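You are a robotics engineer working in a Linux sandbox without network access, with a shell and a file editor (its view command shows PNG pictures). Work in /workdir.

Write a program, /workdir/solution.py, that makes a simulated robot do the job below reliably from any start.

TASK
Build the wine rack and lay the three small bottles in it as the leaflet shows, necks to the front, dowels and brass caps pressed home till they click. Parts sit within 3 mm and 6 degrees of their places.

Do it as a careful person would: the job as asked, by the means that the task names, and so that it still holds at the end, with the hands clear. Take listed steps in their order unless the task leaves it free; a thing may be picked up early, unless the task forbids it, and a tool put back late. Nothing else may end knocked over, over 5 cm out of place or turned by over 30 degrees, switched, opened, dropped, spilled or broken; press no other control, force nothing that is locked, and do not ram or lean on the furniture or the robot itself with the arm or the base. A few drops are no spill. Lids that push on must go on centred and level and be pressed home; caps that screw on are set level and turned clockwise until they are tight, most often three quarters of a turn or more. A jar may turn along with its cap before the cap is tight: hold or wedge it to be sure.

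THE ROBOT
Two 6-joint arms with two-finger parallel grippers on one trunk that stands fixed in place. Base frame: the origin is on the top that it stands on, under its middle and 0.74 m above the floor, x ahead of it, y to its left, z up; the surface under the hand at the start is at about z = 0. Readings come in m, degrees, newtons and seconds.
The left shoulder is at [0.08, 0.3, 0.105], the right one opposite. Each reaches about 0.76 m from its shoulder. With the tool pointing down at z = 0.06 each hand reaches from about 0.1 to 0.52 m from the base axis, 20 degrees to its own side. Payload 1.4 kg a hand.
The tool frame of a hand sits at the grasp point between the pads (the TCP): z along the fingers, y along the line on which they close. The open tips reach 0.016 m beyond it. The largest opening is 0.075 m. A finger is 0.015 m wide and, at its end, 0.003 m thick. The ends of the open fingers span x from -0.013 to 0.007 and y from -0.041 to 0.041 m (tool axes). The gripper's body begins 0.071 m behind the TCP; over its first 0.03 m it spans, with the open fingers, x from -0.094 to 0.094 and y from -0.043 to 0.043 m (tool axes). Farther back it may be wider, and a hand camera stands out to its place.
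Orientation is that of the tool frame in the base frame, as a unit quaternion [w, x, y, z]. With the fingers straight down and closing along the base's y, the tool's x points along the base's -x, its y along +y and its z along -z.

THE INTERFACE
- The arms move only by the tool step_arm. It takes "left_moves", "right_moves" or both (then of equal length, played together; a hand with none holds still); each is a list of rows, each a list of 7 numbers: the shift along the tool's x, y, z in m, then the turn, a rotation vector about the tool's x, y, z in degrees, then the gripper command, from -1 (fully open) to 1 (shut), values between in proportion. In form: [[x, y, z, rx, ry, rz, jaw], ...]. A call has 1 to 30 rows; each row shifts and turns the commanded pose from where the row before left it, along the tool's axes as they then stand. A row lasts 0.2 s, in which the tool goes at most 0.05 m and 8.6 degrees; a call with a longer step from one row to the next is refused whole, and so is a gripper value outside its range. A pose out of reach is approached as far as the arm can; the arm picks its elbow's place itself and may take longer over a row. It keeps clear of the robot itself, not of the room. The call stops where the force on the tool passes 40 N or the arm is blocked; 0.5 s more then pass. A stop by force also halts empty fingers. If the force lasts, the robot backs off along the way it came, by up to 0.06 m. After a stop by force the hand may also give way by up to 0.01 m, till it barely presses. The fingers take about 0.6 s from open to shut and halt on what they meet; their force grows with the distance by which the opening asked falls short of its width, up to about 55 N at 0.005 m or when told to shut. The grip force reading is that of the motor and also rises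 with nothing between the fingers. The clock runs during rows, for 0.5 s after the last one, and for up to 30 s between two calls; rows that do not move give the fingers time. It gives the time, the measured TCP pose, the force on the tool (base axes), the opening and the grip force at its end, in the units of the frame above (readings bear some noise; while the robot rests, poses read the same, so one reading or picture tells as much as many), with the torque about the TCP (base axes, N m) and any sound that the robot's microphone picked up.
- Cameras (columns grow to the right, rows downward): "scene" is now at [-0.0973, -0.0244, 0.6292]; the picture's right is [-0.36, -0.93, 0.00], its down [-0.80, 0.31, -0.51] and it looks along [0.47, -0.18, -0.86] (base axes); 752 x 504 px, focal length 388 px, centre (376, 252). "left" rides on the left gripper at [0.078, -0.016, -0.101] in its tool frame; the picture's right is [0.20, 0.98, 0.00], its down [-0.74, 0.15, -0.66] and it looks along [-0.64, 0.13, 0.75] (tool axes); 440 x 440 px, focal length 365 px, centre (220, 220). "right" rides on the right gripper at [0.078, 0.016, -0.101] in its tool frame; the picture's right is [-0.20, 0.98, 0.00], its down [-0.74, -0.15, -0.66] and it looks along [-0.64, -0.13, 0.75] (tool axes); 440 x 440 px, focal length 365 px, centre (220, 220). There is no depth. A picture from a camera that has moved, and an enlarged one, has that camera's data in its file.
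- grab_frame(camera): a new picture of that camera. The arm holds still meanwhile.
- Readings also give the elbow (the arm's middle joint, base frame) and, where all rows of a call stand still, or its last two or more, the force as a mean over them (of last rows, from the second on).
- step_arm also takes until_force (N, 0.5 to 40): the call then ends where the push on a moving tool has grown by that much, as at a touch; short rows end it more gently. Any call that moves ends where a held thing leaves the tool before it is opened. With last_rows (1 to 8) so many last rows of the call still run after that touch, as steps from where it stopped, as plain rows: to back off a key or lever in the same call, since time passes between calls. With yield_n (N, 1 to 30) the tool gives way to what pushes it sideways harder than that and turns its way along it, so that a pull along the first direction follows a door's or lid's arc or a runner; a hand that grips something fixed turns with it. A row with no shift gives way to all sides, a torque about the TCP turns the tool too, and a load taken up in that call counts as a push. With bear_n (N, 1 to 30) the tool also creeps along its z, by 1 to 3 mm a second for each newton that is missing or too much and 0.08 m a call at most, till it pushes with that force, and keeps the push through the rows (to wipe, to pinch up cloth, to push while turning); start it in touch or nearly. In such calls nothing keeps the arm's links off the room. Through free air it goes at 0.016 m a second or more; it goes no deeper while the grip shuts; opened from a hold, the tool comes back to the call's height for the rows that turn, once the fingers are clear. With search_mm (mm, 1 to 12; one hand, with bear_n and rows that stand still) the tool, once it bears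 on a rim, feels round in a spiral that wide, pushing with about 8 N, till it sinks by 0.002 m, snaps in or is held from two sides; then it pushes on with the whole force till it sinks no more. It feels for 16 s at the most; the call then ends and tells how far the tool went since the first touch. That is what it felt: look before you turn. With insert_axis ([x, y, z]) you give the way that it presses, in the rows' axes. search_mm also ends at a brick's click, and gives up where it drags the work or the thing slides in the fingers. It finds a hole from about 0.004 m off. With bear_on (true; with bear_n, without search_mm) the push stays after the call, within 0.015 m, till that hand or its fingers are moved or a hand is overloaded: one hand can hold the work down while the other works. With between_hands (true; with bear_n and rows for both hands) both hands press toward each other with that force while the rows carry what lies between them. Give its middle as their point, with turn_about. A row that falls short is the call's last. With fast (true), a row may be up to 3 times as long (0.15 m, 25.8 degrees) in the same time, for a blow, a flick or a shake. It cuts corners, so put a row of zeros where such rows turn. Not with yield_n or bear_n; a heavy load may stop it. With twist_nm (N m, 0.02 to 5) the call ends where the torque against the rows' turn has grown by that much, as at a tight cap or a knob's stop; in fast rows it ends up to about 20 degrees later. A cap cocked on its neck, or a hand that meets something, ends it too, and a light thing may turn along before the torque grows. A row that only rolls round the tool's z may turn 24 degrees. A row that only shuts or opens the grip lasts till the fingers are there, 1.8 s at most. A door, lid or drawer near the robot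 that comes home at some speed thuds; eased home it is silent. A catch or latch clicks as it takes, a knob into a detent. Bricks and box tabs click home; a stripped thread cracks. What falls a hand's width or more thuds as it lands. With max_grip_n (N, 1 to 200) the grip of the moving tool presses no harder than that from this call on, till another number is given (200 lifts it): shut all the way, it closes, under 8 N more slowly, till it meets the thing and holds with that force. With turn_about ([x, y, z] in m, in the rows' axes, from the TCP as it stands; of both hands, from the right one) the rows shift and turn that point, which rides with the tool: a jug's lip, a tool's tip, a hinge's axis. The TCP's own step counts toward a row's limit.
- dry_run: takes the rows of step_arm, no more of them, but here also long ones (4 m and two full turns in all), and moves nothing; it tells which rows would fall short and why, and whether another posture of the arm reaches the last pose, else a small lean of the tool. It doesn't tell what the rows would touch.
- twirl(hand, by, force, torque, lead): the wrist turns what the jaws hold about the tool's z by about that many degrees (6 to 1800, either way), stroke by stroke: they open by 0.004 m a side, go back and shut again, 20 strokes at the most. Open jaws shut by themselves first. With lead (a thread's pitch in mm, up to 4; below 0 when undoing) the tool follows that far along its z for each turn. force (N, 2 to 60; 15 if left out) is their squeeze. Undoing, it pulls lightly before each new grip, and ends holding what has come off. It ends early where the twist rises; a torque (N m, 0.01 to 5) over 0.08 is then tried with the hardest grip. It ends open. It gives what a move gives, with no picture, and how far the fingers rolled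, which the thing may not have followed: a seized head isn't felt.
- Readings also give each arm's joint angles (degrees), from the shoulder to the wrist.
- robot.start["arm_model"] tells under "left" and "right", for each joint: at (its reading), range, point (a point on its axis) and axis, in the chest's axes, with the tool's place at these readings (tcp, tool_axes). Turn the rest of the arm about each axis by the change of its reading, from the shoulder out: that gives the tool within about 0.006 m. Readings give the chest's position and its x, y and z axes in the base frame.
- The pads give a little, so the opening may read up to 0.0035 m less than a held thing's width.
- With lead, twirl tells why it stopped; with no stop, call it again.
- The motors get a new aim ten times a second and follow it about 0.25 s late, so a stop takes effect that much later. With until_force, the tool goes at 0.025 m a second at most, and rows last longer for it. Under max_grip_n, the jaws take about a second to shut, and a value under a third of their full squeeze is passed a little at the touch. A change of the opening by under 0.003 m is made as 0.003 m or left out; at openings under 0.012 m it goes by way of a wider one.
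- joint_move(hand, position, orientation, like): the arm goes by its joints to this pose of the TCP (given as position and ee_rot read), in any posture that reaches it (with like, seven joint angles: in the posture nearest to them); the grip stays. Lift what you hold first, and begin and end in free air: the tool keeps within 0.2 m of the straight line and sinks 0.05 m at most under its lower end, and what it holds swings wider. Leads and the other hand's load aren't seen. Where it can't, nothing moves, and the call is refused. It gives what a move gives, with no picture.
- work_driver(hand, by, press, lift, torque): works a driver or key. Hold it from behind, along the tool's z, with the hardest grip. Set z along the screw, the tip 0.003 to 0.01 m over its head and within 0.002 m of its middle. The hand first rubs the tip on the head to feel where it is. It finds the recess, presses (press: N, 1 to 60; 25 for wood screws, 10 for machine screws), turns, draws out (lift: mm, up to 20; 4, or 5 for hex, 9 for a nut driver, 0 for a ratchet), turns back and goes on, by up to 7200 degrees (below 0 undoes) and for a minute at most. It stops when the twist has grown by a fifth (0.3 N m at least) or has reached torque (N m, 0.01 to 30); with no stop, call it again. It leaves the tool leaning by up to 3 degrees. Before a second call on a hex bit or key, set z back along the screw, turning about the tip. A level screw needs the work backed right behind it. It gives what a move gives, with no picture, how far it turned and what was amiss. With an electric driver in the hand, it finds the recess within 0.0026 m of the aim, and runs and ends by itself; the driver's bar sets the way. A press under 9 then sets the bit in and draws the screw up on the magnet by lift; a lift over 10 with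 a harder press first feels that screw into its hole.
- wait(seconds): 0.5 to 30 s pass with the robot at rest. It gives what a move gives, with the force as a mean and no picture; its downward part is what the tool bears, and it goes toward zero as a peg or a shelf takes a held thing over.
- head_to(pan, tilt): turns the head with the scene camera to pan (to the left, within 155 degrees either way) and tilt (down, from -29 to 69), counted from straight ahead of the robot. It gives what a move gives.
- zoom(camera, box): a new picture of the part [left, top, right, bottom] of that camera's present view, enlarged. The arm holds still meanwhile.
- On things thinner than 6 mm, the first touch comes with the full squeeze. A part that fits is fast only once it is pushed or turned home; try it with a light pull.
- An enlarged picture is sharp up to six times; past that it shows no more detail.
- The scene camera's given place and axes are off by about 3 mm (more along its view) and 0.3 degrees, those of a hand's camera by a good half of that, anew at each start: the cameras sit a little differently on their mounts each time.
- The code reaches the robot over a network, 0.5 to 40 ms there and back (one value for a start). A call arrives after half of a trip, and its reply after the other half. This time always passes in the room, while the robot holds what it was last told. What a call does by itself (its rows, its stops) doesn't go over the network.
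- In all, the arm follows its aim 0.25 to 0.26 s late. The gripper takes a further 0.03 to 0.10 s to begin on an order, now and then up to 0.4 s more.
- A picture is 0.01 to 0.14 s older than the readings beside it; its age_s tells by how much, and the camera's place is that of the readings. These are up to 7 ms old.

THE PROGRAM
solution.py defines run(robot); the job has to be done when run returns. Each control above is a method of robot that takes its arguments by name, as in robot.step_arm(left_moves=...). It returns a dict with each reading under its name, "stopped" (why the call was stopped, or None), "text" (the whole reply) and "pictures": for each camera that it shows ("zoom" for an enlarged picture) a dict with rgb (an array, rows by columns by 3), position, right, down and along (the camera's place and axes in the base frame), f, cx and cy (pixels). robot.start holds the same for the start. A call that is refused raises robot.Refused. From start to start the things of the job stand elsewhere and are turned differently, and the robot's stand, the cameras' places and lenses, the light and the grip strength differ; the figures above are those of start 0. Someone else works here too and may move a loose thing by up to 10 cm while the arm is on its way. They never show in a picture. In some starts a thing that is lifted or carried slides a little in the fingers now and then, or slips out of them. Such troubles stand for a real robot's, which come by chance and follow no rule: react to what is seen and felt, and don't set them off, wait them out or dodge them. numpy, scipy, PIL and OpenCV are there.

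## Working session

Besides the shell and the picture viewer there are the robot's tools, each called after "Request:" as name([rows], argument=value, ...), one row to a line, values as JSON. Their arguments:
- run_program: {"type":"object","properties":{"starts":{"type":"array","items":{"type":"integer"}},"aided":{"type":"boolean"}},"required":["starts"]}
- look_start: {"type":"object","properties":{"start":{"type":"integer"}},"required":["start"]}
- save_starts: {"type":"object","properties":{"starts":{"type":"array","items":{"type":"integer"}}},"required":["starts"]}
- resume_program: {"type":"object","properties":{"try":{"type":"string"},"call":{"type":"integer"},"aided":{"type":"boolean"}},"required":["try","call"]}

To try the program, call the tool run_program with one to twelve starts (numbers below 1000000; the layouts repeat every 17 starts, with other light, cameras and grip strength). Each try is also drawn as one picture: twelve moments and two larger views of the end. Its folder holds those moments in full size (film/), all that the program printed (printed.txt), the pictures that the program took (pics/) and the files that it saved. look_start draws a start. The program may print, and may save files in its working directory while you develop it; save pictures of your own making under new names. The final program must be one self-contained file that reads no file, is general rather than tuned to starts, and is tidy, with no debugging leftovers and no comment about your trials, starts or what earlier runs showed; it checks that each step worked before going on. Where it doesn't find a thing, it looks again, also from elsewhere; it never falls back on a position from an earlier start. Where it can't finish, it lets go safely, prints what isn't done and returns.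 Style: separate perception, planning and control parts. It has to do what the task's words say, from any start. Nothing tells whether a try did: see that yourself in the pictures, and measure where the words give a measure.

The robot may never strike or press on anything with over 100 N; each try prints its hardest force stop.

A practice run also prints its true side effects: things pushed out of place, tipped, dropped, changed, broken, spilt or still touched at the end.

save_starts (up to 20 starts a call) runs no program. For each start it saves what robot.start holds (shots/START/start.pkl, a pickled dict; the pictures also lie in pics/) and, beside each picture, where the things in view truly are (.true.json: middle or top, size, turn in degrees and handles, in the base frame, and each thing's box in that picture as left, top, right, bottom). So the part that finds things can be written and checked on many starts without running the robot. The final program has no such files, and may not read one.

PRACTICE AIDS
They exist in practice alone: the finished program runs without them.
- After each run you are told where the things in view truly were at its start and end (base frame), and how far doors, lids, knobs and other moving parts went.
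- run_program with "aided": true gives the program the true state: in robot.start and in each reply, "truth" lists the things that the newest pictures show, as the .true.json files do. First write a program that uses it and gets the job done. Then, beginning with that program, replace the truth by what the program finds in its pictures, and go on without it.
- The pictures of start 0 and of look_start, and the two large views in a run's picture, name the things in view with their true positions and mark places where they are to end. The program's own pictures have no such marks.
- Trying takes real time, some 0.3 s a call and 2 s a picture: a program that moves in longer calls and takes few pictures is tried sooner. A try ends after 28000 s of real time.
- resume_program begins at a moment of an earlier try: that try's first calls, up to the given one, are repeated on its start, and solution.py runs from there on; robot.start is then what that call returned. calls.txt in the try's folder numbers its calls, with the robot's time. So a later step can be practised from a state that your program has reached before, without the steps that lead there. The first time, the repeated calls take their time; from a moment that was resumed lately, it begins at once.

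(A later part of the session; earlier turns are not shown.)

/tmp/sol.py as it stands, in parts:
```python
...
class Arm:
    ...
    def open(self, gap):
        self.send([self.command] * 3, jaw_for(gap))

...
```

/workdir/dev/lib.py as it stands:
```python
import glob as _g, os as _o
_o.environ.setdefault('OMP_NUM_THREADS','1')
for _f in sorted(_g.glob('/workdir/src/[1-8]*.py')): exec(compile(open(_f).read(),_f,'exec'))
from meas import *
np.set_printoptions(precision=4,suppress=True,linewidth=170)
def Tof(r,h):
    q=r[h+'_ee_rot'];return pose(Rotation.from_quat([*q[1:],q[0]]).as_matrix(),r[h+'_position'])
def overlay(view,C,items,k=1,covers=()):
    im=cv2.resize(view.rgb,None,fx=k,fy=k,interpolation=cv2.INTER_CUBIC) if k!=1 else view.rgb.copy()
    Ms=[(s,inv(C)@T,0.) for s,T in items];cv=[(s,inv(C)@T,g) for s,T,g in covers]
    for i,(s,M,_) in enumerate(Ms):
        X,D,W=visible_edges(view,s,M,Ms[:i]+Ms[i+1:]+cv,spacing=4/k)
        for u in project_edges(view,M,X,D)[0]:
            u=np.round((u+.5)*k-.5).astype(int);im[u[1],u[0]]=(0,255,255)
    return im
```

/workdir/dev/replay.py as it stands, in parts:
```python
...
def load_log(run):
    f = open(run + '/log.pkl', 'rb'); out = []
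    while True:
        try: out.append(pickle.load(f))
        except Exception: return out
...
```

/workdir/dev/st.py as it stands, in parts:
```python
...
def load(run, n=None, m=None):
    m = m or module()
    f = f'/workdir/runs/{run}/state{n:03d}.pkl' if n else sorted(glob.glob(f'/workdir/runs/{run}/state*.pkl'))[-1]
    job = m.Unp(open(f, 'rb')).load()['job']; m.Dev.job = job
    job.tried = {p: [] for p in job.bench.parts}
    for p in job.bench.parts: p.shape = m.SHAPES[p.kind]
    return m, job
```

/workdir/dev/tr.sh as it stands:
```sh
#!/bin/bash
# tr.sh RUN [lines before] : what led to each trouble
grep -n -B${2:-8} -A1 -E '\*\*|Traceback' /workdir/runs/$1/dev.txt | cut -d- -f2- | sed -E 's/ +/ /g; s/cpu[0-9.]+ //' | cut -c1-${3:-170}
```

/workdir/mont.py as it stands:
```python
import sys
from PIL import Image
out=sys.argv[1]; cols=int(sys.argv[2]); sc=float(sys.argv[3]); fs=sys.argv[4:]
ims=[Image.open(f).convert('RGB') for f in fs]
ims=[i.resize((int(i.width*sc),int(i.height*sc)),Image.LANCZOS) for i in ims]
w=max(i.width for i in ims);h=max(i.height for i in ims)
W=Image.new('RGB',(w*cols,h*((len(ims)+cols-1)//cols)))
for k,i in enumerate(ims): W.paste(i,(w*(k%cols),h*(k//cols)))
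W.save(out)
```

```bash
cd /workdir; cat src/70_arm.py src/75_eyes.py
```

```text
# ======================================================================================
# Control: one arm, with its joints' friction and play made up for
# ======================================================================================

class Blocked(Exception):
    """A move was stopped before its end."""


def eased(count):
    """Shares of a way for count rows, gentle at both ends."""
    speed = np.minimum(np.minimum(np.arange(count) + 0.6, np.arange(count)[::-1] + 0.4), 2.6)
    return np.cumsum(speed) / speed.sum()


def jaw_for(gap):
    return float(np.clip(1 - 2 * gap / FULL_GAP, -1, 1))


class Arm:
    """Moves one arm through link angles; the command leads each joint by what its friction and play take."""
    STIFFNESS = np.array([80, 80, 80, 10, 10, 10])
    PLAY = np.array([0.2, 0.04, 0.04, 0.06, 0.1, 0.1]) * DEG
    SLACK = np.array([0.08, 0.08, 0.08, 0.12, 0.12, 0.15]) * DEG

    def __init__(self, robot, hand, linkage):
        self.robot, self.hand, self.linkage = robot, hand, linkage
        self.jaw, self.squeeze, self.clicked = -1.0, 200, False
        self.load, self.width, self.weight = None, 0.0, 0.0
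        self.bias, self.way, self.stiction = np.zeros(6), np.zeros(6), np.array([0.47, 0.55, 0.55, 0.5, 0.62, 0.7]) * DEG
        self.read(robot.start)
        self.command, self.anchored = self.motors.copy(), False

    @property
    def angles(self):
        return self.linkage.angles

    @property
    def tool(self):
        return self.linkage.pose

    def read(self, reply, before=None):
        w, *xyz = reply[self.hand + "_ee_rot"]
        self.gap, self.motors = reply[self.hand + "_finger_gap"], np.delete(reply[self.hand + "_joint angles"], 2) * DEG
        self.clicked |= any(line.startswith("heard") and ("snap" in line or "click" in line) for line in reply["text"].splitlines())
        self.sense(pose(Rotation.from_quat([*xyz, w]).as_matrix(), reply[self.hand + "_position"]), before)

    def sense(self, reading, before=None):
        """Takes the joints from a reading of the tool's pose; within their play the links stay where they were before."""
        angles = inverse(self.hand, reading)
        self.reading, self.motors = reading, self.motors if angles is None else angles
        before = next(a for a in (before, self.angles, self.motors) if a is not None)
        self.linkage.update(np.clip(before, self.motors - self.PLAY, self.motors + self.PLAY), self.gap)

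    def effects(self, points, angles):
        """How points that ride with the tool (three rows each) and then its turn follow the joints."""
        T, joints, axes = forward(self.hand, angles)
        return np.concatenate([np.cross(axes, p - joints).T for p in apply(T, points)] + [axes.T])

    def give(self, point, wrench, angles):
        """By how much the commands must lead the joints for a force through a point of the tool and a torque (room axes)."""
        return self.effects([point], angles).T @ wrench / self.STIFFNESS

    def lags(self, angles):
        """How far the commands lead the motors to carry the load, and how much farther to move them."""
        droop = self.give(np.zeros(3), self.weight * np.eye(6)[2], angles)
        return self.bias + droop, self.stiction + 0.12 * np.abs(weight_torques(self.hand, angles) / self.STIFFNESS - droop)

    def anchor(self):
        """Sets the robot's own commanded pose, which the rows build on, to the one kept here."""
        T = forward(self.hand, self.command)[0]
        *xyz, w = Rotation.from_matrix(T[:3, :3]).as_quat()
        try:
            self.read(self.robot.joint_move(hand=self.hand, position=T[:3, 3].tolist(), orientation=[w, *xyz],
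                                            like=np.insert(self.command / DEG, 2, 0).tolist()))
            self.anchored = True
        except self.robot.Refused:
            self.anchored = False

    def send(self, commands, jaws=None, before=None, **options):
        """Plays joint commands as rows."""
        if not self.anchored:
            self.anchor()
        rows, last = [], self.command
        for command, jaw in zip(commands, np.broadcast_to(self.jaw if jaws is None else jaws, len(commands))):
            command = np.clip(command, JOINT_LOW - DEG, JOINT_HIGH + DEG)
            for count in range(1, 200):
                poses = [forward(self.hand, last + (command - last) * k / count)[0] for k in range(count + 1)]
                steps = np.array([untwist(inv(A) @ B) for A, B in zip(poses, poses[1:])])
                if norm(steps[:, :3]).max() < 0.049 and norm(steps[:, 3:]).max() < 8.5 * DEG:
                    break
            rows += [([*step[:3], *step[3:] / DEG, float(jaw)], last + (command - last) * (k + 1) / count)
                     for k, step in enumerate(steps)]
            last = command
        for first in range(0, len(rows), 30):
            batch = rows[first:first + 30]
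            reply = self.robot.step_arm(**{self.hand + "_moves": [row for row, _ in batch]}, max_grip_n=self.squeeze, **options)
            self.command, self.jaw = batch[-1][1], batch[-1][0][6]
            self.read(reply, before)
            if reply["stopped"] or "out of reach" in reply["text"]:
                self.command, self.anchored = self.motors + self.lags(self.angles)[0], False
                self.way = np.zeros(6)
                raise Blocked(reply["stopped"] or "the arm fell short")

    def lead(self, path):
        """The commands that take the links along a path of angles; a joint that goes a little farther keeps its lead."""
        commands, command, links = [], self.command.copy(), self.angles.copy()
        span, (droop, friction) = np.abs(np.array(path) - links).max(0), self.lags(links)
        taut = (span < 4 * DEG) & (self.way * (command - self.motors - droop) > friction - 0.5 * DEG)
        for target in path:
            error, (droop, friction) = target - links, self.lags(target)
            onward = error * self.way > 0
            moving = (np.abs(error) > self.SLACK) | onward
            self.way = np.where(moving, np.sign(error), self.way)
            fresh = target + droop + self.way * (friction + self.PLAY - 0.08 * DEG * (span < 0.8 * DEG))
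            command = np.where(onward & taut, command + error, np.where(moving, fresh, command))
            links = np.where(moving, target, links)
            commands.append(command)
        return commands

    def follow(self, path, rest=1, jaw=None, free=True):
        """Follows a path of link angles; in free air the joints that moved show their lag."""
        start, motors, commands = self.angles, self.motors, self.lead(path)
        self.send(commands + commands[-1:] * rest, jaw, path[-5] if len(path) > 5 else start)
        if free:
            droop, friction = self.lags(self.angles)
            if np.abs(self.command - self.motors - droop - self.way * friction).max() > 1.2 * DEG:
                self.send(commands[-1:], jaw, self.angles)
            surplus = self.command - self.motors - droop - self.way * friction
            moved = (np.abs(self.motors - motors) > 0.5 * DEG) & (np.abs(path[-1] - path[len(path) // 2 - 1]) > 0.3 * DEG)
            self.bias += 0.2 * moved * np.clip(surplus, -0.6 * DEG, 0.6 * DEG)
            self.stiction += 0.08 * moved * self.way * np.clip(surplus, -0.4 * DEG, 0.4 * DEG)

    def sweep(self, legs, pace=1.0, **options):
        """Goes along legs, each a list of link angles, straight in the joints and slowing between the legs."""
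        path = [self.angles]
        for leg in legs:
            corners = np.array([path[-1], *leg])
            fine = np.concatenate([np.linspace(a, b, 4, endpoint=False) for a, b in zip(corners, corners[1:])] + [corners[-1:]])
            way = [forward(self.hand, angles)[0] for angles in fine]
            steps = np.array([untwist(inv(A) @ B) for A, B in zip(way, way[1:])])
            rows = np.r_[0, np.cumsum(np.maximum(norm(steps[:, :3]) / 0.04, norm(steps[:, 3:]) / (7 * DEG)) / pace + 1e-6)]
            shares = eased(int(rows[-1] + min(rows[-1] + 1, 3)))
            path += list(np.transpose([np.interp(shares * rows[-1], rows, joint) for joint in fine.T]))
        self.follow(path[1:], **options)

    def reach(self, T):
        angles = self.linkage.solve(T)
        if joint_room(angles) < -1.5 * DEG:
            raise Blocked("out of reach")
        return angles

    def straight(self, T, speed):
        """The link angles, row by row, of a straight way to the tool pose T."""
        start = self.tool
        step = untwist(inv(start) @ T)
        rows = max(norm(step[:3]), 0.15 * norm(step[3:]), 0.35 * np.abs(self.reach(T) - self.angles)[:3].max()) / (0.2 * speed)
        return [self.reach(blend(start, T, k)) for k in eased(int(rows + min(rows + 1, 2)))]

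    def glide(self, T, speed=0.06, **options):
        self.follow(self.straight(T, speed), **options)

    def arrive(self, T, within, free=True):
        """Glides to T, and makes up for what is then missing."""
        for attempt in range(4):
            error = untwist(inv(self.tool) @ T)
            if max(norm(error[:3]), 0.05 * norm(error[3:])) < within:
                break
            self.glide(T, free=free and not attempt)

    def aim(self, T, points, within, landing=True, tries=5):
        """Trims the joints, the wrist's above all, till the points are right above their places at T.

        For a landing they are to be where the shoulder alone would lower them to these; gives its turn for that.
        """
        for attempt in range(tries + 1):
            error, G = self.reach(T) - self.angles, self.effects(points, self.angles)
            heights = np.zeros(len(G), bool)
            heights[2:-3:3] = True
            down = G[:, 1] / G[heights, 1].mean() if landing else heights
            across = G - np.outer(down, G[heights].mean(0))
            across *= np.r_[np.tile([1, 1, 0.5], len(points)), [0.02] * 3][:, None]
            left = (across @ error).reshape(-1, 3)
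            off = norm(left[:-1]).max()
            if off < within and norm(left[-1]) < 0.02 * 2 * DEG or attempt == tries:
                return (G[heights] @ error).mean() / G[heights, 1].mean(), off
            effort = np.array([0.2, 10, 0.35, 0.02, 0.02, 0.005]) * np.where(error * self.way < 0, 1.5, 1)
            change = np.linalg.lstsq(np.r_[across, np.diag(effort)], np.r_[left.ravel(), np.zeros(6)], rcond=None)[0]
            change[np.abs(change) < self.SLACK] = 0
            if change.any():
                self.follow([self.angles + change])

    def land(self, drop, depth):
        """Lowers the tool by this turn of the shoulder, then goes straight on by that depth."""
        touch = self.angles + drop * np.eye(6)[1]
        deep = self.reach(shift(z=-depth) @ self.linkage.at(touch))
        extra = np.eye(6)[1] * 0.3 * DEG
        self.follow([*np.linspace(self.angles, touch + extra, 4)[1:], *np.linspace(touch + extra, deep + extra, 4)], free=False)

    def push(self, T, point, force, rows=4):
        """Heads for T and presses down through a point of the tool, as the joints' springs need it."""
        give, (droop, friction) = self.give(point, -force * np.eye(6)[2], self.angles), self.lags(self.angles)
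        goal = self.reach(T) + droop + give + friction * np.eye(6)[1]
        self.way = np.zeros(6)
        self.send([*np.linspace(self.command, goal, rows + 1)[1:], goal])

    def haul(self, T, point, wrench, speed):
        """Goes straight to T against a drag that takes this force through a point of the tool and this torque."""
        path = self.straight(T, speed)
        commands = [command + self.give(point, wrench, angles) for command, angles in zip(self.lead(path), path)]
        self.way = np.zeros(6)
        self.send([*np.linspace(self.command, commands[0], 4)[1:], *commands[1:], commands[-1]])

    def relax(self):
        """Stops pushing on anything."""
        still, self.way = self.motors + self.lags(self.angles)[0], np.zeros(6)
        self.send([(self.command + still) / 2, still])

    def open(self, gap):
        self.send([self.command] * 3, jaw_for(gap))

    def close(self, force):
        self.squeeze = force
        self.send([self.command] * 3, 1.0)


# ======================================================================================
# Perception: taking the pictures
# ======================================================================================

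class Eyes:
    """Takes pictures with the three cameras and feeds them to the bench."""
    HEAD = {"pan": -12, "tilt": 55}

    def __init__(self, robot, bench, arms):
        self.robot, self.bench, self.arms, self.lenses = robot, bench, arms, {}
        for hand, arm in arms.items():
            view = View.of(robot.start["pictures"][hand])
            bench.cameras[hand].local, self.lenses[hand] = inv(arm.reading) @ view.T, view
            bench.accept(bench.match(view, hand, arm.linkage.fingers, arm.linkage.fingers))
        robot.head_to(**self.HEAD)

    def picture(self, camera, box=None):
        if box is None:
            view = self.lenses[camera] = View.of(self.robot.grab_frame(camera=camera)["pictures"][camera])
        else:
            view = View.of(self.robot.zoom(camera=camera, box=[int(edge) for edge in box])["pictures"]["zoom"])
        if camera in self.arms:
            self.arms[camera].sense(view.T @ inv(self.bench.cameras[camera].local))
        else:
            self.bench.cameras[camera].local = view.T
        return view

    def box(self, camera, points, margin):
        """The part of a camera's view that takes in these points with a margin round them, or None for all of it."""
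        lens, P = self.lenses[camera], apply(inv(self.bench.cameras[camera].pose), points)
        uv = lens.pixels(P)
        share = max(((np.ptp(uv, axis=0) + 2 * margin * lens.f / P[:, 2].mean()) / lens.size).max(), 1 / 6)
        size = np.round(lens.size * share)
        low = np.clip(np.round((uv.min(0) + uv.max(0) - size) / 2), 0, lens.size - size)
        return (*low, *(low + size)) if share < 0.8 else None

    def shot(self, camera, points=None):
        """A picture, a close one if points are given."""
        return self.picture(camera, None if points is None else self.box(camera, np.reshape(points, (-1, 3)), 25 * MM))

    def look(self, camera, points=None, slide=None):
        return self.bench.look(self.shot(camera, points), camera, slide)

    def mosaic(self):
        """One sharp picture of the whole work area from the scene camera."""
        view = self.picture("scene")
        uv = view.pixels(apply(inv(view.T), list(product(*WORK_AREA.T, (0, 0.09)))))
        whole, size = view.crop(uv, 4).scaled(1000), np.array([94, 63]) * min(round(view.f / 131), 8)
        low, high = np.clip([uv.min(0) + 8, uv.max(0) - 8], 0, view.size).astype(int)
        starts = [np.linspace(a, max(b - step, a), -((a - b) // step)).astype(int) for a, b, step in zip(low, high, size)]
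        for corner in product(*starts):
            whole.paste(self.picture("scene", (*corner, *(corner + size))))
        return whole
```

```bash
cd /workdir; cat > dev/calls.py <<'EOF'
"""calls.py RUN [a b] : without a range, the calls with notable texts; with one, those calls in short"""
import sys, numpy as np
from replay import load_log
np.set_printoptions(precision=1, suppress=True, linewidth=200)
log = load_log('/workdir/runs/' + sys.argv[1])
for n, name, kw, r in log:
    notable = [l[:260] for l in r['text'].splitlines() if any(w in l for w in ('reach', 'short', 'left the', 'blocked', 'thud', 'slip', 'slid')) ]
    if len(sys.argv) > 2:
        if int(sys.argv[2]) <= n <= int(sys.argv[3]):
            hand = kw.get('hand') or ('left' if 'left_moves' in kw else 'right')
            print(n, name, hand, 'rows', len(kw.get(hand + '_moves', [])), *([np.array(r[hand + '_position']) * 1e3, np.array(r[hand + '_joint angles']), np.array(r[hand + '_force']), r[hand + '_finger_gap']] if 't' in r else []), r.get('stopped') or '', *notable)
    elif notable or r.get('stopped'): print(n, name, r.get('stopped') or '', *notable)
EOF
cd dev; for s in 108 116 111 105 112 107; do echo == $s; python calls.py 019_start$s; done; python calls.py 019_start108 536 546;  python calls.py 019_start108 633 642
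```

```text
== 108
638 step_arm  right hand out of reach, approached as far as the arm can: row 6 (row 6: the arm would meet the robot's body; short by 0.006 m and 0.0 degrees)
== 116
== 111
== 105
== 112
== 107
536 joint_move right rows 0 [ 355.4 -243.3  138.5] [ 11.6  -3.3   0.  104.8  57.9  93.7   9.5] [ 1.2  0.8 -2.8] 0.0415 
537 step_arm right rows 21 [244.7 241.1 116.4] [70.9 41.9  0.  56.3 40.9 87.7 -5.6] [ 5.1 12.7  2.5] 0.0415 
538 grab_frame right rows 0 
539 step_arm right rows 7 [244.  246.8  84.5] [71.3 41.   0.  65.9 30.1 88.5 -5.1] [ 5.6 11.8  1.4] 0.0415 
540 step_arm right rows 2 [246.1 244.7  82.3] [70.9 40.9  0.  66.6 29.7 88.  -5.1] [ 2.3  8.6 -0.4] 0.0415 
541 step_arm right rows 2 [249.5 243.3  81.8] [70.6 40.9  0.  66.7 29.7 88.2 -5.1] [ 2.   7.3 -0.1] 0.0415 
542 step_arm right rows 2 [244.4 241.   73.1] [71.1 41.   0.  68.  29.4 88.4 -4.7] [ 4.7  9.2 -0.3] 0.0415 
543 step_arm right rows 2 [244.7 240.4  72.1] [71.  40.9  0.  68.2 29.2 88.3 -4.7] [-0.4 -2.6 -1.2] 0.0415 
544 step_arm right rows 6 [244.9 241.  118.5] [71.  41.1  0.  57.5 39.8 88.3 -4.7] [ -3.5 -12.5  -4.1] 0.0415 
545 joint_move right rows 0 [245.  240.5 118.2] [70.9 41.   0.  57.5 39.9 88.2 -4.7] [-2.9 -8.3 -1.4] 0.0415 
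546 step_arm right rows 27 [ 324.4 -453.   245.2] [-29.9 -10.3   0.   90.1  65.1  90.4   0.4] [ 4.  -1.3  3.8] 0.0415 
633 joint_move left rows 0 [ 235.9 -140.3  157.9] [ 68.   38.9   0.   44.8  74.9  82.8 -26.2] [-2.  -0.6  1.2] 0.0427 
634 step_arm left rows 21 [280.5 403.2 224.3] [-24.9 -20.1   0.  100.3  69.6  90.3   0.1] [ 4.2 -0.1  5.2] 0.0427 
635 joint_move right rows 0 [ 325.3 -456.7  253.4] [-30.6 -10.7   0.   89.2  64.7  90.1   0.1] [ 0.4  0.1 -0.7] 0.0427 
636 step_arm right rows 9 [ 226.  -342.6   83.3] [-13.  -34.1   0.  138.1  54.9  95.2  14.4] [ 2.1 -3.2  3.5] 0.0386 
637 grab_frame right rows 0 
638 step_arm right rows 8 [ 222.2 -341.2   46.2] [-12.6 -33.7   0.  146.2  47.1  95.6  14.9] [-1.4 -3.6  3.9] 0.0386  right hand out of reach, approached as far as the arm can: row 6 (row 6: the arm would meet the robot's body; short by 0.006 m and 0.0 degrees)
639 joint_move right rows 0 [ 222.9 -341.3   46.4] [-12.7 -33.5   0.  146.   47.   95.4  14.8] [ 2.9 -1.2  0.5] 0.0386 
640 step_arm right rows 2 [ 222.9 -341.3   46.4] [-12.7 -33.6   0.  146.   47.   95.4  14.8] [ 2.6 -1.4  0. ] 0.0386 
641 step_arm right rows 6 [ 224.5 -341.4   90.8] [-12.6 -33.7   0.  136.   57.4  95.5  14.8] [-3.5 -2.  -4.2] 0.0386 
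642 joint_move right rows 0 [ 224.2 -341.6   90.8] [-12.7 -33.6   0.  135.9  57.5  95.5  14.8] [-3.6 -0.1 -5.1] 0.0386 
```

```bash
cd /workdir; dev/tr.sh 019_start111 5 | head -24;  dev/tr.sh 019_start105 32 | cut -c1-150; grep -n -B14 'free_hands' runs/019_start108/dev.txt | head -18 | sed -E 's/ +/ /g' | cut -c1-170
```

```text
545 690s close: F [ 1.6 -0.1 5.7] gap 19.7 tool [ 222.7 -507.4 27.9]
547 691s look right f364 n6 cap3 0.95
547 691s check_load: inhand [ 0.2 0.1 18.6] lean 15.0 roll 0.0 
547 691s fit right place(cap -95 -60)
550 696s look right f364 n12 cap3 0.14 d[-0.7 0.4 -0.3]
396:550 696s ** Missed the cap has shifted in the fingers
550 696s free_hands
552 700s put_down right 
555 703s look right f364 n10 cap3 0.19 d[ 0. -0.6 0.1]
400:555 703s ** Missed the cap has shifted in the fingers
555 703s free_hands
557 706s put_down right 
560 708s look right f364 n10 cap3 0.22
404:560 708s ** Missed the cap has shifted in the fingers
560 708s free_hands
94 141s look scene f2251 n5 bottle_board 0.57|plinth 0.95|chardonnay 0.82|dowel0 0.88|dowel3 0.89 d[-0.5 -0.3 0.3]
98 145s aim: off 0.2 F [-3.2 0.4 1. ] gap 10.6 dowel0 at [-96.3 60.2 20. ] ax [0.2 0.5] 
99 147s land: F [-0.3 0.3 5.4] gap 10.6 dowel0 at [-95.2 60.3 13. ] ax [-0.7 0.4] 
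100 149s push: 3 F [-2.6 0.1 4.1] gap 10.6 dowel0 at [-95.1 60.1 12.6] ax [-0.7 0.4] 
106 155s aim: off 0.6 F [ 0. -0.9 -3.6] gap 10.6 dowel0 at [-97.2 59.4 25.7] ax [0.6 0.4] 
107 157s land: F [ 1.7 -1.1 6.4] gap 10.6 dowel0 at [-94.6 59.5 13. ] ax [-1.2 0.1] 
108 158s push: 3 F [-2.8 -0.5 6.4] gap 10.6 dowel0 at [-94.4 60.3 12.7] ax [-1.2 -0.1] 
111 160s look right f881 n4 plinth 0.87|dowel0 0.85
111 160s check_load: inhand [ 1. -0.2 37.1] lean 14.6 roll -0.1 
112 160s look scene f2251 n5 bottle_board 0.62|plinth 0.94|chardonnay 0.82|dowel0 0.87|dowel3 0.89
114 162s aim: off 0.6 F [9.7 3.3 1.8] gap 10.6 dowel0 at [-97. 60.4 21.2] ax [0.4 0.1] 
115 164s land: F [-0.1 1.7 9.4] gap 10.6 dowel0 at [-96.2 60.5 17.6] ax [-0.1 0. ] 
122 171s aim: off 1.1 F [ 8.6 0.4 -0.6] gap 10.6 dowel0 at [-97.4 60.1 22. ] ax [ 0.6 -0.3] 
123 173s land: F [1.2 0.1 6.7] gap 10.6 dowel0 at [-94.6 60.4 13.4] ax [-0.7 -0.5] 
124 175s push: 3 F [-0.7 0.9 4.7] gap 10.3 dowel0 at [-94.6 60.4 13.1] ax [-0.7 -0.5] 
127 177s look right f901 n4 plinth 0.90|dowel0 0.85
127 177s check_load: inhand [ 1. -0.2 37.1] lean 14.5 roll -0.1 
128 177s look scene f2251 n4 bottle_board 0.64|plinth 0.95|chardonnay 0.82|dowel3 0.88
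129 178s aim: off 0.5 F [9.1 1.9 0.9] gap 10.3 dowel0 at [-95.7 60.4 22.4] ax [ 0.5 -0.2] 
130 180s land: F [1.3 1.5 6.5] gap 10.3 dowel0 at [-94.4 59.7 13.9] ax [-0.5 0.1] 
131 182s push: 3 F [-4. -1. 4.4] gap 10.3 dowel0 at [-94.3 59.7 13.4] ax [-0.6 0. ] 
138 188s aim: off 0.2 F [ 0.3 0.6 -2.9] gap 10.3 dowel0 at [-97.8 60.5 24.1] ax [0.6 0.3] 
139 190s land: F [ 2.5 0.3 10.9] gap 10.3 dowel0 at [-98.2 60.6 17. ] ax [-0.2 0.2] 
142 192s look right f896 n4 plinth 0.94|dowel0 0.86
142 192s check_load: inhand [ 1. -0.2 37.1] lean 14.4 roll -0.1 
143 192s look scene f2251 n5 bottle_board 0.64|plinth 0.95|chardonnay 0.82|dowel0 0.84|dowel3 0.89
144 193s aim: off 0.3 F [ 9. -0.9 1. ] gap 10.3 dowel0 at [-96.3 59.1 20.5] ax [0.2 0.3] 
145 195s land: F [ 0.4 -0.8 7. ] gap 10.3 dowel0 at [-94.5 59.2 13.5] ax [-0.7 0.2] 
146 197s push: 3 F [ 0.1 -0.4 7. ] gap 10.6 dowel0 at [-94.8 59.2 13.5] ax [-0.6 0.2] 
149 200s aim: off 0.3 F [8.8 2.5 1.1] gap 10.3 dowel0 at [-96.3 60.4 22.6] ax [0.5 0.1] 
150 202s land: F [-1.5 1.2 6.5] gap 10.3 dowel0 at [-94.5 60.2 13.6] ax [-0.3 0.2] 
151 204s push: 3 F [-0.6 -0.8 5.8] gap 10.3 dowel0 at [-94.5 59.9 13.4] ax [-0.3 0.3] 
89:152 204s ** Missed the dowel does not go in
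152 204s free_hands
108-162 225s look scene f2124 n1 cpu0.0 plinth 0.92
109-166 228s aim: off 0.3 F [ 0. -7. -0.6] gap 10.6 dowel3 at [93.7 62.4 29. ] ax [ 0.3 -0.8] err [ 5. 3.8 -0.2]
110-167 231s land: F [ 0.9 -11.2 2.9] gap 10.6 dowel3 at [94.8 60.1 12.3] ax [-0.6 0.8] err [ 4.7 3.5 -0.9]
111-168 232s push: 5 F [ 2.4 -9.5 12.3] gap 10.6 dowel3 at [95.1 59.3 5.7] ax [-0.4 0.4] err [ 4.5 4.6 -2.5]
112-169 234s push: 11 F [-0.8 0.8 13.5] gap 10.6 dowel3 at [95.7 59.3 4.8] ax [-0.6 0.4] err [ 4. 4.7 -3.4]
113-170 235s !! heard: snap
114-170 235s push: 17 F [ 0.3 -0.9 18.9] gap 10.6 dowel3 at [96.2 58.2 -0.5] ax [-0.7 0.7] err [ 3.9 5.7 -3.7]
115-170 235s seat: F [ 0.3 -0.9 18.9] gap 10.6 dowel3 at [96.2 58.2 -0.5] ax [-0.7 0.7] err [ 3.9 5.7 -3.7]
116-174 239s look left f364 n8 cpu0.2 
117-174 239s fit: dowel3 at [94.9 60.2 2.2] ax [-0.5 0.9] err [ 4.5 3.4 -2.1] plinth err [ 4.2 4.8 -0. ]
118-174 239s == advance 4 cpu 34 plinth [ 4.2 4.8 -0. ] post2 [ 3.2 5.3 -1. ] post1 [ 3.3 5.1 -1. ] post0 [ 3.4 4.7 -0.8] post3 [ 3.8 5. -0.9] low_back [ 3.3 5.4 -0. ] lo
119-174 239s grip low_back[316 130 19] hold(right lean 10 x 0 z 19 slack 9 cost 3.4 head 90)
120-180 252s look right f364 n10 cpu0.2 
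121-183 257s close: F [ 6.8 13.9 2.3] gap 23.5 tool [316.7 131.9 27.3]
122:183 257s free_hands
--
297-445 560s survey: lost [] plinth [4.5 4.3 0. ] post2 [ 3.5 5.5 -0.9] post1 [ 3.5 5.4 -0.9] post0 [ 4.2 4.6 -0.7] post3 [ 4.7 4.7 -0.6] low_back [4.3 5.2 0.2] low_neck 
298-445 560s grip post1[261 168 50] hold(right lean 25 x 0 z 45 slack 9 cost 1.0 head 74)
```

```bash
cd /workdir/dev; cat rl.py; python rl.py 019_start108 535 545; cd ..; python mont.py pics/m.png 4 1 runs/019_start111/v547.jpg runs/019_start111/v550.jpg runs/019_start111/v555.jpg runs/019_start111/v560.jpg; sed -n 404,425p runs/019_start111/dev.txt | sed -E 's/ +/ /g' | cut -c1-150
```

```text
from lib import *
import sys
def load_log(run):
    f=open(glob.glob(f'/workdir/runs/{run}*')[0]+'/log.pkl','rb');out=[]
    while True:
        try: out.append(pickle.load(f))
        except Exception: return out
def commands(L):
    C={};out=[]
    for n,name,kw,r in L:
        if name=='joint_move':
            q=kw['orientation'];C[kw['hand']]=pose(Rotation.from_quat([*q[1:],q[0]]).as_matrix(),kw['position']);h=kw['hand'];rows=[]
        elif name=='step_arm':
            h='left' if 'left_moves' in kw else 'right';rows=kw[h+'_moves']
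            for row in rows: C[h]=C[h]@twist(np.r_[row[:3],np.array(row[3:6])*DEG])
        else: continue
        out.append((n,name,h,len(rows),inverse(h,C[h]),inverse(h,Tof(r,h)),r))
    return out
if __name__=='__main__':
    np.set_printoptions(precision=2,suppress=True,linewidth=200,sign=' ',floatmode='fixed')
    a,b=map(int,sys.argv[2:4]);last={}
    for n,name,h,k,c,q,r in commands(load_log(sys.argv[1])):
        if a<=n<=b and h in last: print(n,name[0],h[0],k,'dc',(c-last[h][0])/DEG,'dq',(q-last[h][1])/DEG,'lag',(c-q)/DEG,'z %.1f'%(r[h+'_position'][2]*1e3),'Fz',r[h+'_force'][2])
        last[h]=c,q
536 j r 0 dc [ 0.00 -0.00  0.00  0.00  0.00  0.00] dq [-0.02 -0.02 -0.02  0.05 -0.01 -0.01] lag [ 0.08 -1.46 -0.29  0.17 -0.15 -0.11] z 138.5 Fz -2.8
537 s r 21 dc [ 59.86  44.17 -47.49 -19.05  -6.36 -15.61] dq [ 59.36  45.03 -48.26 -17.28  -6.02 -15.04] lag [ 0.58 -2.31  0.48 -1.61 -0.49 -0.67] z 116.4 Fz 2.5
539 s r 7 dc [  0.22  -0.57  10.70 -10.74   1.69   1.84] dq [  0.42  -0.78   9.57 -10.75   0.73   0.52] lag [ 0.38 -2.11  1.61 -1.60  0.46  0.64] z 84.5 Fz 1.4
540 s r 2 dc [-1.28 -0.11  0.79 -0.18 -1.38  0.03] dq [-0.40 -0.11  0.58 -0.24 -0.48 -0.04] lag [-0.50 -2.10  1.82 -1.54 -0.44  0.72] z 82.3 Fz -0.4
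541 s r 2 dc [-0.15 -0.00  0.22 -0.00  1.36  0.03] dq [-0.29  0.08 -0.09  0.14  0.28  0.02] lag [-0.37 -2.18  2.13 -1.68  0.65  0.73] z 81.8 Fz -0.1
542 s r 2 dc [ 1.24  0.00  0.22  0.00  0.07  0.03] dq [ 0.43  0.00  1.50 -0.59  0.19  0.47] lag [ 0.45 -2.18  0.85 -1.09  0.53  0.29] z 73.1 Fz -0.3
543 s r 2 dc [-0.45  1.97 -0.81  0.84 -0.53 -0.38] dq [-0.08  0.00  0.16 -0.05 -0.14 -0.12] lag [ 0.07 -0.22 -0.13 -0.20  0.14  0.03] z 72.1 Fz -1.2
544 s r 6 dc [  0.00   1.65 -11.19  11.56   0.00   0.00] dq [  0.03   0.04 -10.57  10.41   0.11   0.08] lag [ 0.05  1.38 -0.75  0.95  0.03 -0.05] z 118.5 Fz -4.1
545 j r 0 dc [ 0.00 -0.00  0.00 -0.00 -0.00  0.00] dq [-0.08  0.10 -0.20  0.31 -0.20 -0.10] lag [ 0.12  1.28 -0.54  0.64  0.23  0.05] z 118.2 Fz -1.4
560 708s ** Missed the cap has shifted in the fingers
560 708s free_hands
562 711s put_down right 
565 713s look right f364 n10 cpu0.1 cap3 0.51 d[-1.1 0.2 0.1]
565 713s check_load: inhand [ 0.5 -0.4 18.6] lean 14.9 roll 0.1 
573 723s look right f364 n10 cpu0.2 
573 723s survey
583 732s look scene f1000 n19 cpu0.2 
584 737s survey: lost [] plinth [4.8 1.2 0. ] post0 [ 4.4 0.6 -0.5] post1 [ 4.4 0.5 -0.9] post2 [ 4.1 0.9 -0.5] post3 [ 3.9 0.9 -0.9] low_back [ 4.4 0
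584 737s == advance 16 cpu 61 plinth [4.8 1.2 0. ] post0 [ 4.4 0.6 -0.5] post1 [ 4.4 0.5 -0.9] post2 [ 4.1 0.9 -0.5] post3 [ 3.9 0.9 -0.9] low_back [ 
584 737s grip cap3[256 -26 19] hold(right lean 25 x 0 z 19 slack 9 cost 1.1 head 0)
587 742s look right f364 n12 cpu0.1 
591 747s close: F [ 2. 4.1 -0.3] gap 19.6 tool [256.8 -25.2 28.9]
593 748s look right f364 n13 cpu0.1 cap3 0.94 d[-0.3 -0.5 0.2]
593 748s check_load: inhand [ 0.5 0. 19.5] lean 24.9 roll -0.2 err [ 3.9 1. -1.3]
593 748s fit right place(cap -95 -60)
596 752s look right f364 n11 cpu0.1 cap3 0.95
596 752s check_load: inhand [ 0.5 0.1 19.5] lean 25.1 roll -0.2 err [ 3.5 0.9 -0.9]
596 752s thread right place(cap -95 -60) 
598 754s look right f743 n10 cpu0.1 cap3 0.93 d[0.3 0.4 0.4]
598 754s check_load: inhand [ 0.5 0.1 19.5] lean 25.4 roll -0.2 err [ 4.3 0.5 -0.8]
599 754s look scene f2179 n6 cpu0.1 
```

View /workdir/pics/m.png

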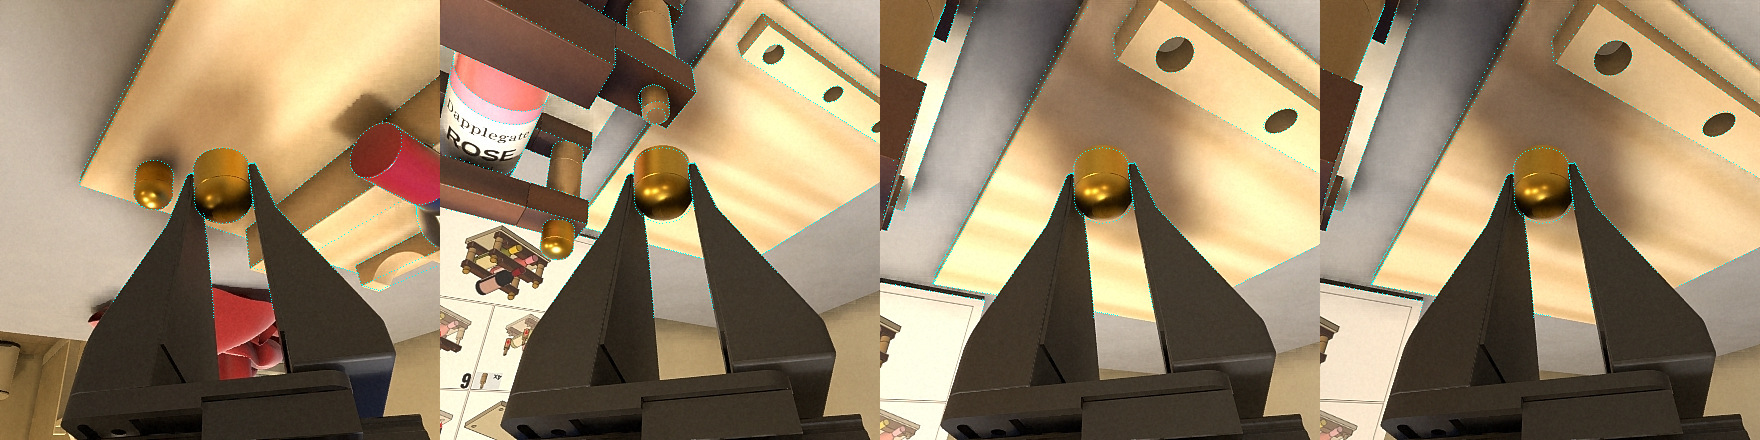

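View /workdir/runs/019_start116/film.png

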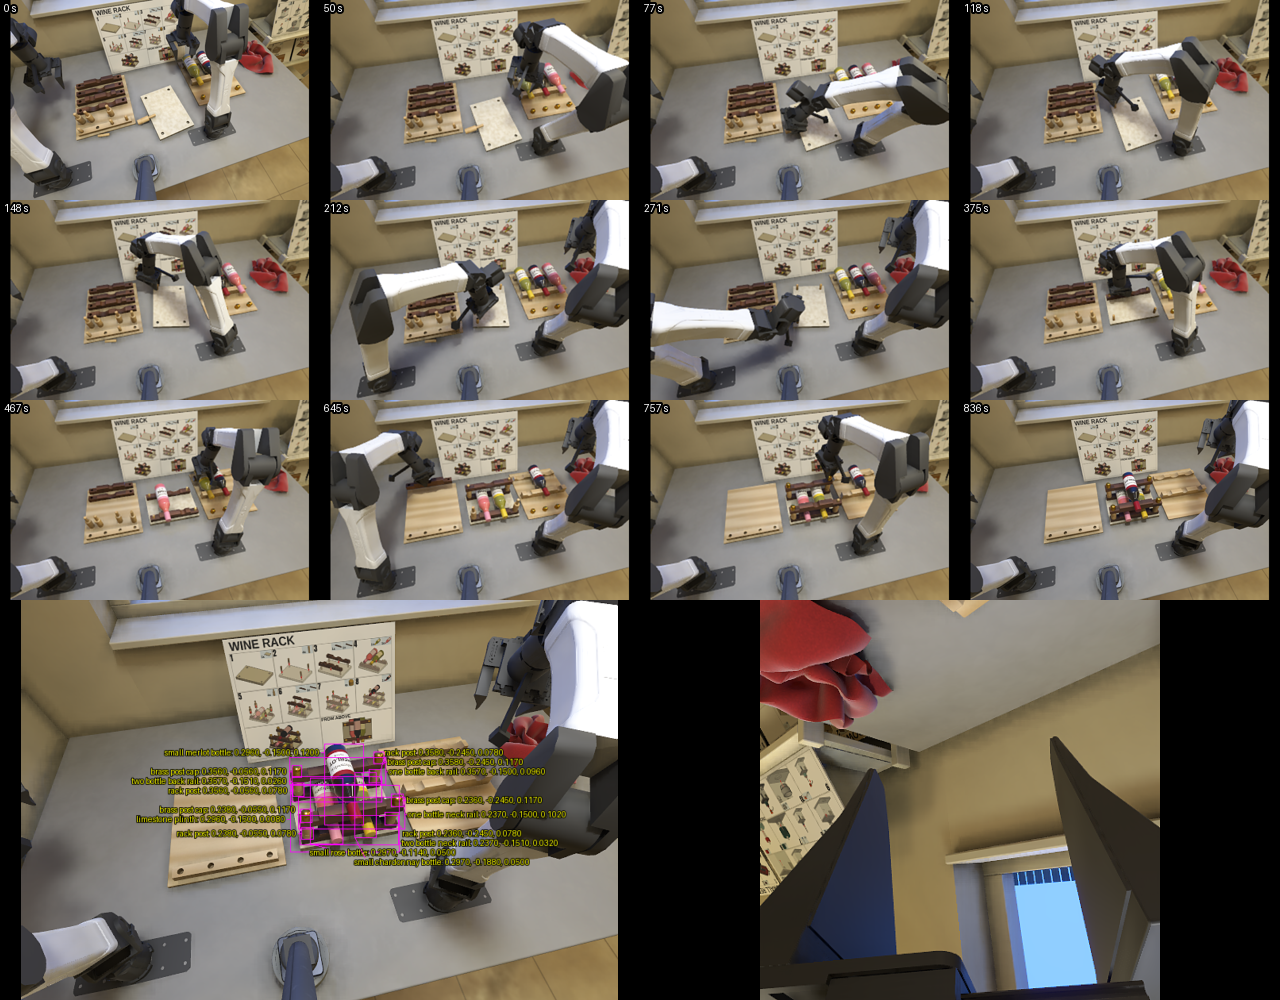

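```bash
cd /workdir; ls runs/; ls runs/019_start116/pics | head -14; ls pics | grep -i -E 'leaf|above'; cat src/30_pictures.py | head -60
```

```text
002_start0
003_start0
004_start0
005_start0
006_start0
006_start17
007_start6
008_start0
009_start0
010_start0
011_start17
011_start18
011_start19
011_start20
011_start21
011_start22
011_start23
011_start24
011_start25
012_start26
012_start27
012_start28
012_start29
012_start30
012_start31
012_start32
012_start33
013_start6
013_start7
014_start6
015_start6
015_start7
016_start10
016_start3
016_start6
016_start7
019_start105
019_start107
019_start108
019_start111
019_start112
019_start116
000_left.json
000_left.png
000_right.json
000_right.png
000_scene.json
000_scene.png
010_scene.json
010_scene.png
011_zoom.json
011_zoom.png
012_zoom.json
012_zoom.png
013_zoom.json
013_zoom.png
# ======================================================================================
# Perception: edges in pictures
# ======================================================================================

class View:
    """A picture with its camera; T takes camera coordinates (right, down, along) to the base frame as reported."""

    def __init__(self, rgb, f, c, T):
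        self.rgb, self.f, self.c, self.T = rgb, f, c, T
        self.size, self.cache = np.array(rgb.shape[1::-1]), {}

    @classmethod
    def of(cls, picture):
        u, _, vt = np.linalg.svd(np.c_[picture["right"], picture["down"], picture["along"]])
        centre = np.array([picture["cx"], picture["cy"]], float) - 0.5
        return cls(np.asarray(picture["rgb"]), float(picture["f"]), centre, pose(u @ vt, picture["position"]))

    @cached_property
    def tone(self):
        return np.log(self.rgb.astype(np.float32) + 14)

    def crop(self, uv, margin):
        """The part of the picture round these pixels."""
        low = np.clip(uv.min(0) - margin, 0, self.size - 16).astype(int)
        high = np.clip(uv.max(0) + margin, low + 16, self.size).astype(int)
        return View(self.rgb[low[1]:high[1], low[0]:high[0]], self.f, self.c - low, self.T)

    def scaled(self, f):
        k = f / self.f
        rgb = cv2.resize(self.rgb, None, fx=k, fy=k, interpolation=cv2.INTER_AREA if k < 1 else cv2.INTER_CUBIC)
        return View(rgb, f, (self.c + 0.5) * k - 0.5, self.T)

    def paste(self, tile):
        """Lays in a sharper picture of a part, evened out to this one's exposure."""
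        k = self.f / tile.f
        warp, size = np.c_[k * np.eye(2), self.c - k * tile.c], tuple(self.size)
        under = cv2.warpAffine(self.rgb, warp, tuple(tile.size), flags=cv2.WARP_INVERSE_MAP, borderMode=cv2.BORDER_REPLICATE)
        under, over = (cv2.blur(rgb.astype(np.float32) + 14, (121, 121)) for rgb in (under, tile.rgb))
        even = np.clip((tile.rgb + np.float32(14)) * under / over - 14, 0, 255).astype(np.uint8)
        cv2.warpAffine(even, warp, size, self.rgb, cv2.INTER_LINEAR, cv2.BORDER_TRANSPARENT)

    def pixels(self, P):
        """Pixels of points given in camera coordinates."""
        return self.c + self.f * P[..., :2] / np.maximum(P[..., 2:], 1e-3)

    def inside(self, uv):
        return ((uv >= 3) & (uv <= self.size - 4)).all(-1)

    def slopes(self, blur):
        """The colour gradients, scaled so that a step of height 1 gives 1."""
        if blur not in self.cache:
            smooth = cv2.GaussianBlur(self.tone, (0, 0), blur)
            gain = np.sqrt(2 * np.pi * (blur ** 2 + 0.6)) / 8
            self.cache[blur] = [cv2.Sobel(smooth, cv2.CV_32F, a, 1 - a, scale=gain) for a in (1, 0)]
        return self.cache[blur]

    def edge_maps(self, blur):
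        """How clearly an edge passes each pixel, for eight directions of its normal."""
        gx, gy = self.slopes(blur)
        mx, my = gx.mean(-1), gy.mean(-1)
```

```bash
cd /workdir; for r in 002 003 004 005; do echo $r; python - <<EOF
import glob, json
for f in sorted(glob.glob('/workdir/runs/${r}_start0/pics/*zoom.json')):
    d=json.load(open(f)); print(' ', f.split('/')[-1], {k:(round(v) if isinstance(v,float) else v) for k,v in d.items() if k in ('f','cx','cy','camera','box')}, [round(x,2) for x in d.get('position',[])])
EOF
done | head -60
```

```text
002
003
  004_zoom.json {'f': 1122, 'cx': 474, 'cy': 378} [-0.08, -0.02, 0.65]
  005_zoom.json {'f': 2316, 'cx': 794, 'cy': 592} [-0.08, -0.02, 0.65]
  006_zoom.json {'f': 2316, 'cx': 364, 'cy': 664} [-0.08, -0.02, 0.65]
  007_zoom.json {'f': 2316, 'cx': 740, 'cy': 258} [-0.08, -0.02, 0.65]
  008_zoom.json {'f': 2316, 'cx': 292, 'cy': 342} [-0.08, -0.02, 0.65]
  009_zoom.json {'f': 2316, 'cx': 1176, 'cy': -721} [-0.08, -0.02, 0.65]
  010_zoom.json {'f': 2316, 'cx': 1188, 'cy': -231} [-0.08, -0.02, 0.65]
  011_zoom.json {'f': 1823, 'cx': -235, 'cy': 85} [-0.08, -0.02, 0.65]
  012_zoom.json {'f': 2316, 'cx': -639, 'cy': -321} [-0.08, -0.02, 0.65]
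  013_zoom.json {'f': 1621, 'cx': 301, 'cy': -316} [-0.08, -0.02, 0.65]
004
005
  011_zoom.json {'f': 2328, 'cx': 289, 'cy': 588} [-0.09, -0.02, 0.64]
  012_zoom.json {'f': 2328, 'cx': 181, 'cy': 918} [-0.09, -0.02, 0.64]
  013_zoom.json {'f': 1552, 'cx': 40, 'cy': 300} [-0.09, -0.02, 0.64]
  014_zoom.json {'f': 1552, 'cx': -96, 'cy': 332} [-0.09, -0.02, 0.64]
  015_zoom.json {'f': 1552, 'cx': -232, 'cy': 364} [-0.09, -0.02, 0.64]
  016_zoom.json {'f': 2328, 'cx': -383, 'cy': -60} [-0.09, -0.02, 0.64]
  017_zoom.json {'f': 2328, 'cx': -701, 'cy': 30} [-0.09, -0.02, 0.64]
  018_zoom.json {'f': 968, 'cx': 48, 'cy': 220} [-0.09, -0.02, 0.64]
  019_zoom.json {'f': 1396, 'cx': 338, 'cy': -86} [-0.09, -0.02, 0.64]
  020_zoom.json {'f': 2328, 'cx': 805, 'cy': 90} [-0.09, -0.02, 0.64]
  021_zoom.json {'f': 2328, 'cx': 1495, 'cy': -474} [-0.09, -0.02, 0.64]
  022_zoom.json {'f': 1746, 'cx': 1026, 'cy': -58} [-0.09, -0.02, 0.64]
  023_zoom.json {'f': 1746, 'cx': 1044, 'cy': 130} [-0.09, -0.02, 0.64]
  024_zoom.json {'f': 931, 'cx': 723, 'cy': 86} [-0.09, -0.02, 0.64]
  029_zoom.json {'f': 776, 'cx': 482, 'cy': 354} [-0.09, -0.02, 0.64]
  032_zoom.json {'f': 776, 'cx': 432, 'cy': 372} [-0.09, -0.02, 0.64]
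  035_zoom.json {'f': 776, 'cx': 432, 'cy': 372} [-0.09, -0.02, 0.64]
  037_zoom.json {'f': 1552, 'cx': 600, 'cy': 476} [-0.09, -0.02, 0.64]
  041_zoom.json {'f': 1552, 'cx': 600, 'cy': 476} [-0.09, -0.02, 0.64]
```

```bash
cd /workdir; python mont.py pics/m.png 2 1 runs/003_start0/pics/00[5678]_zoom.png
```

```text
(no output)
```

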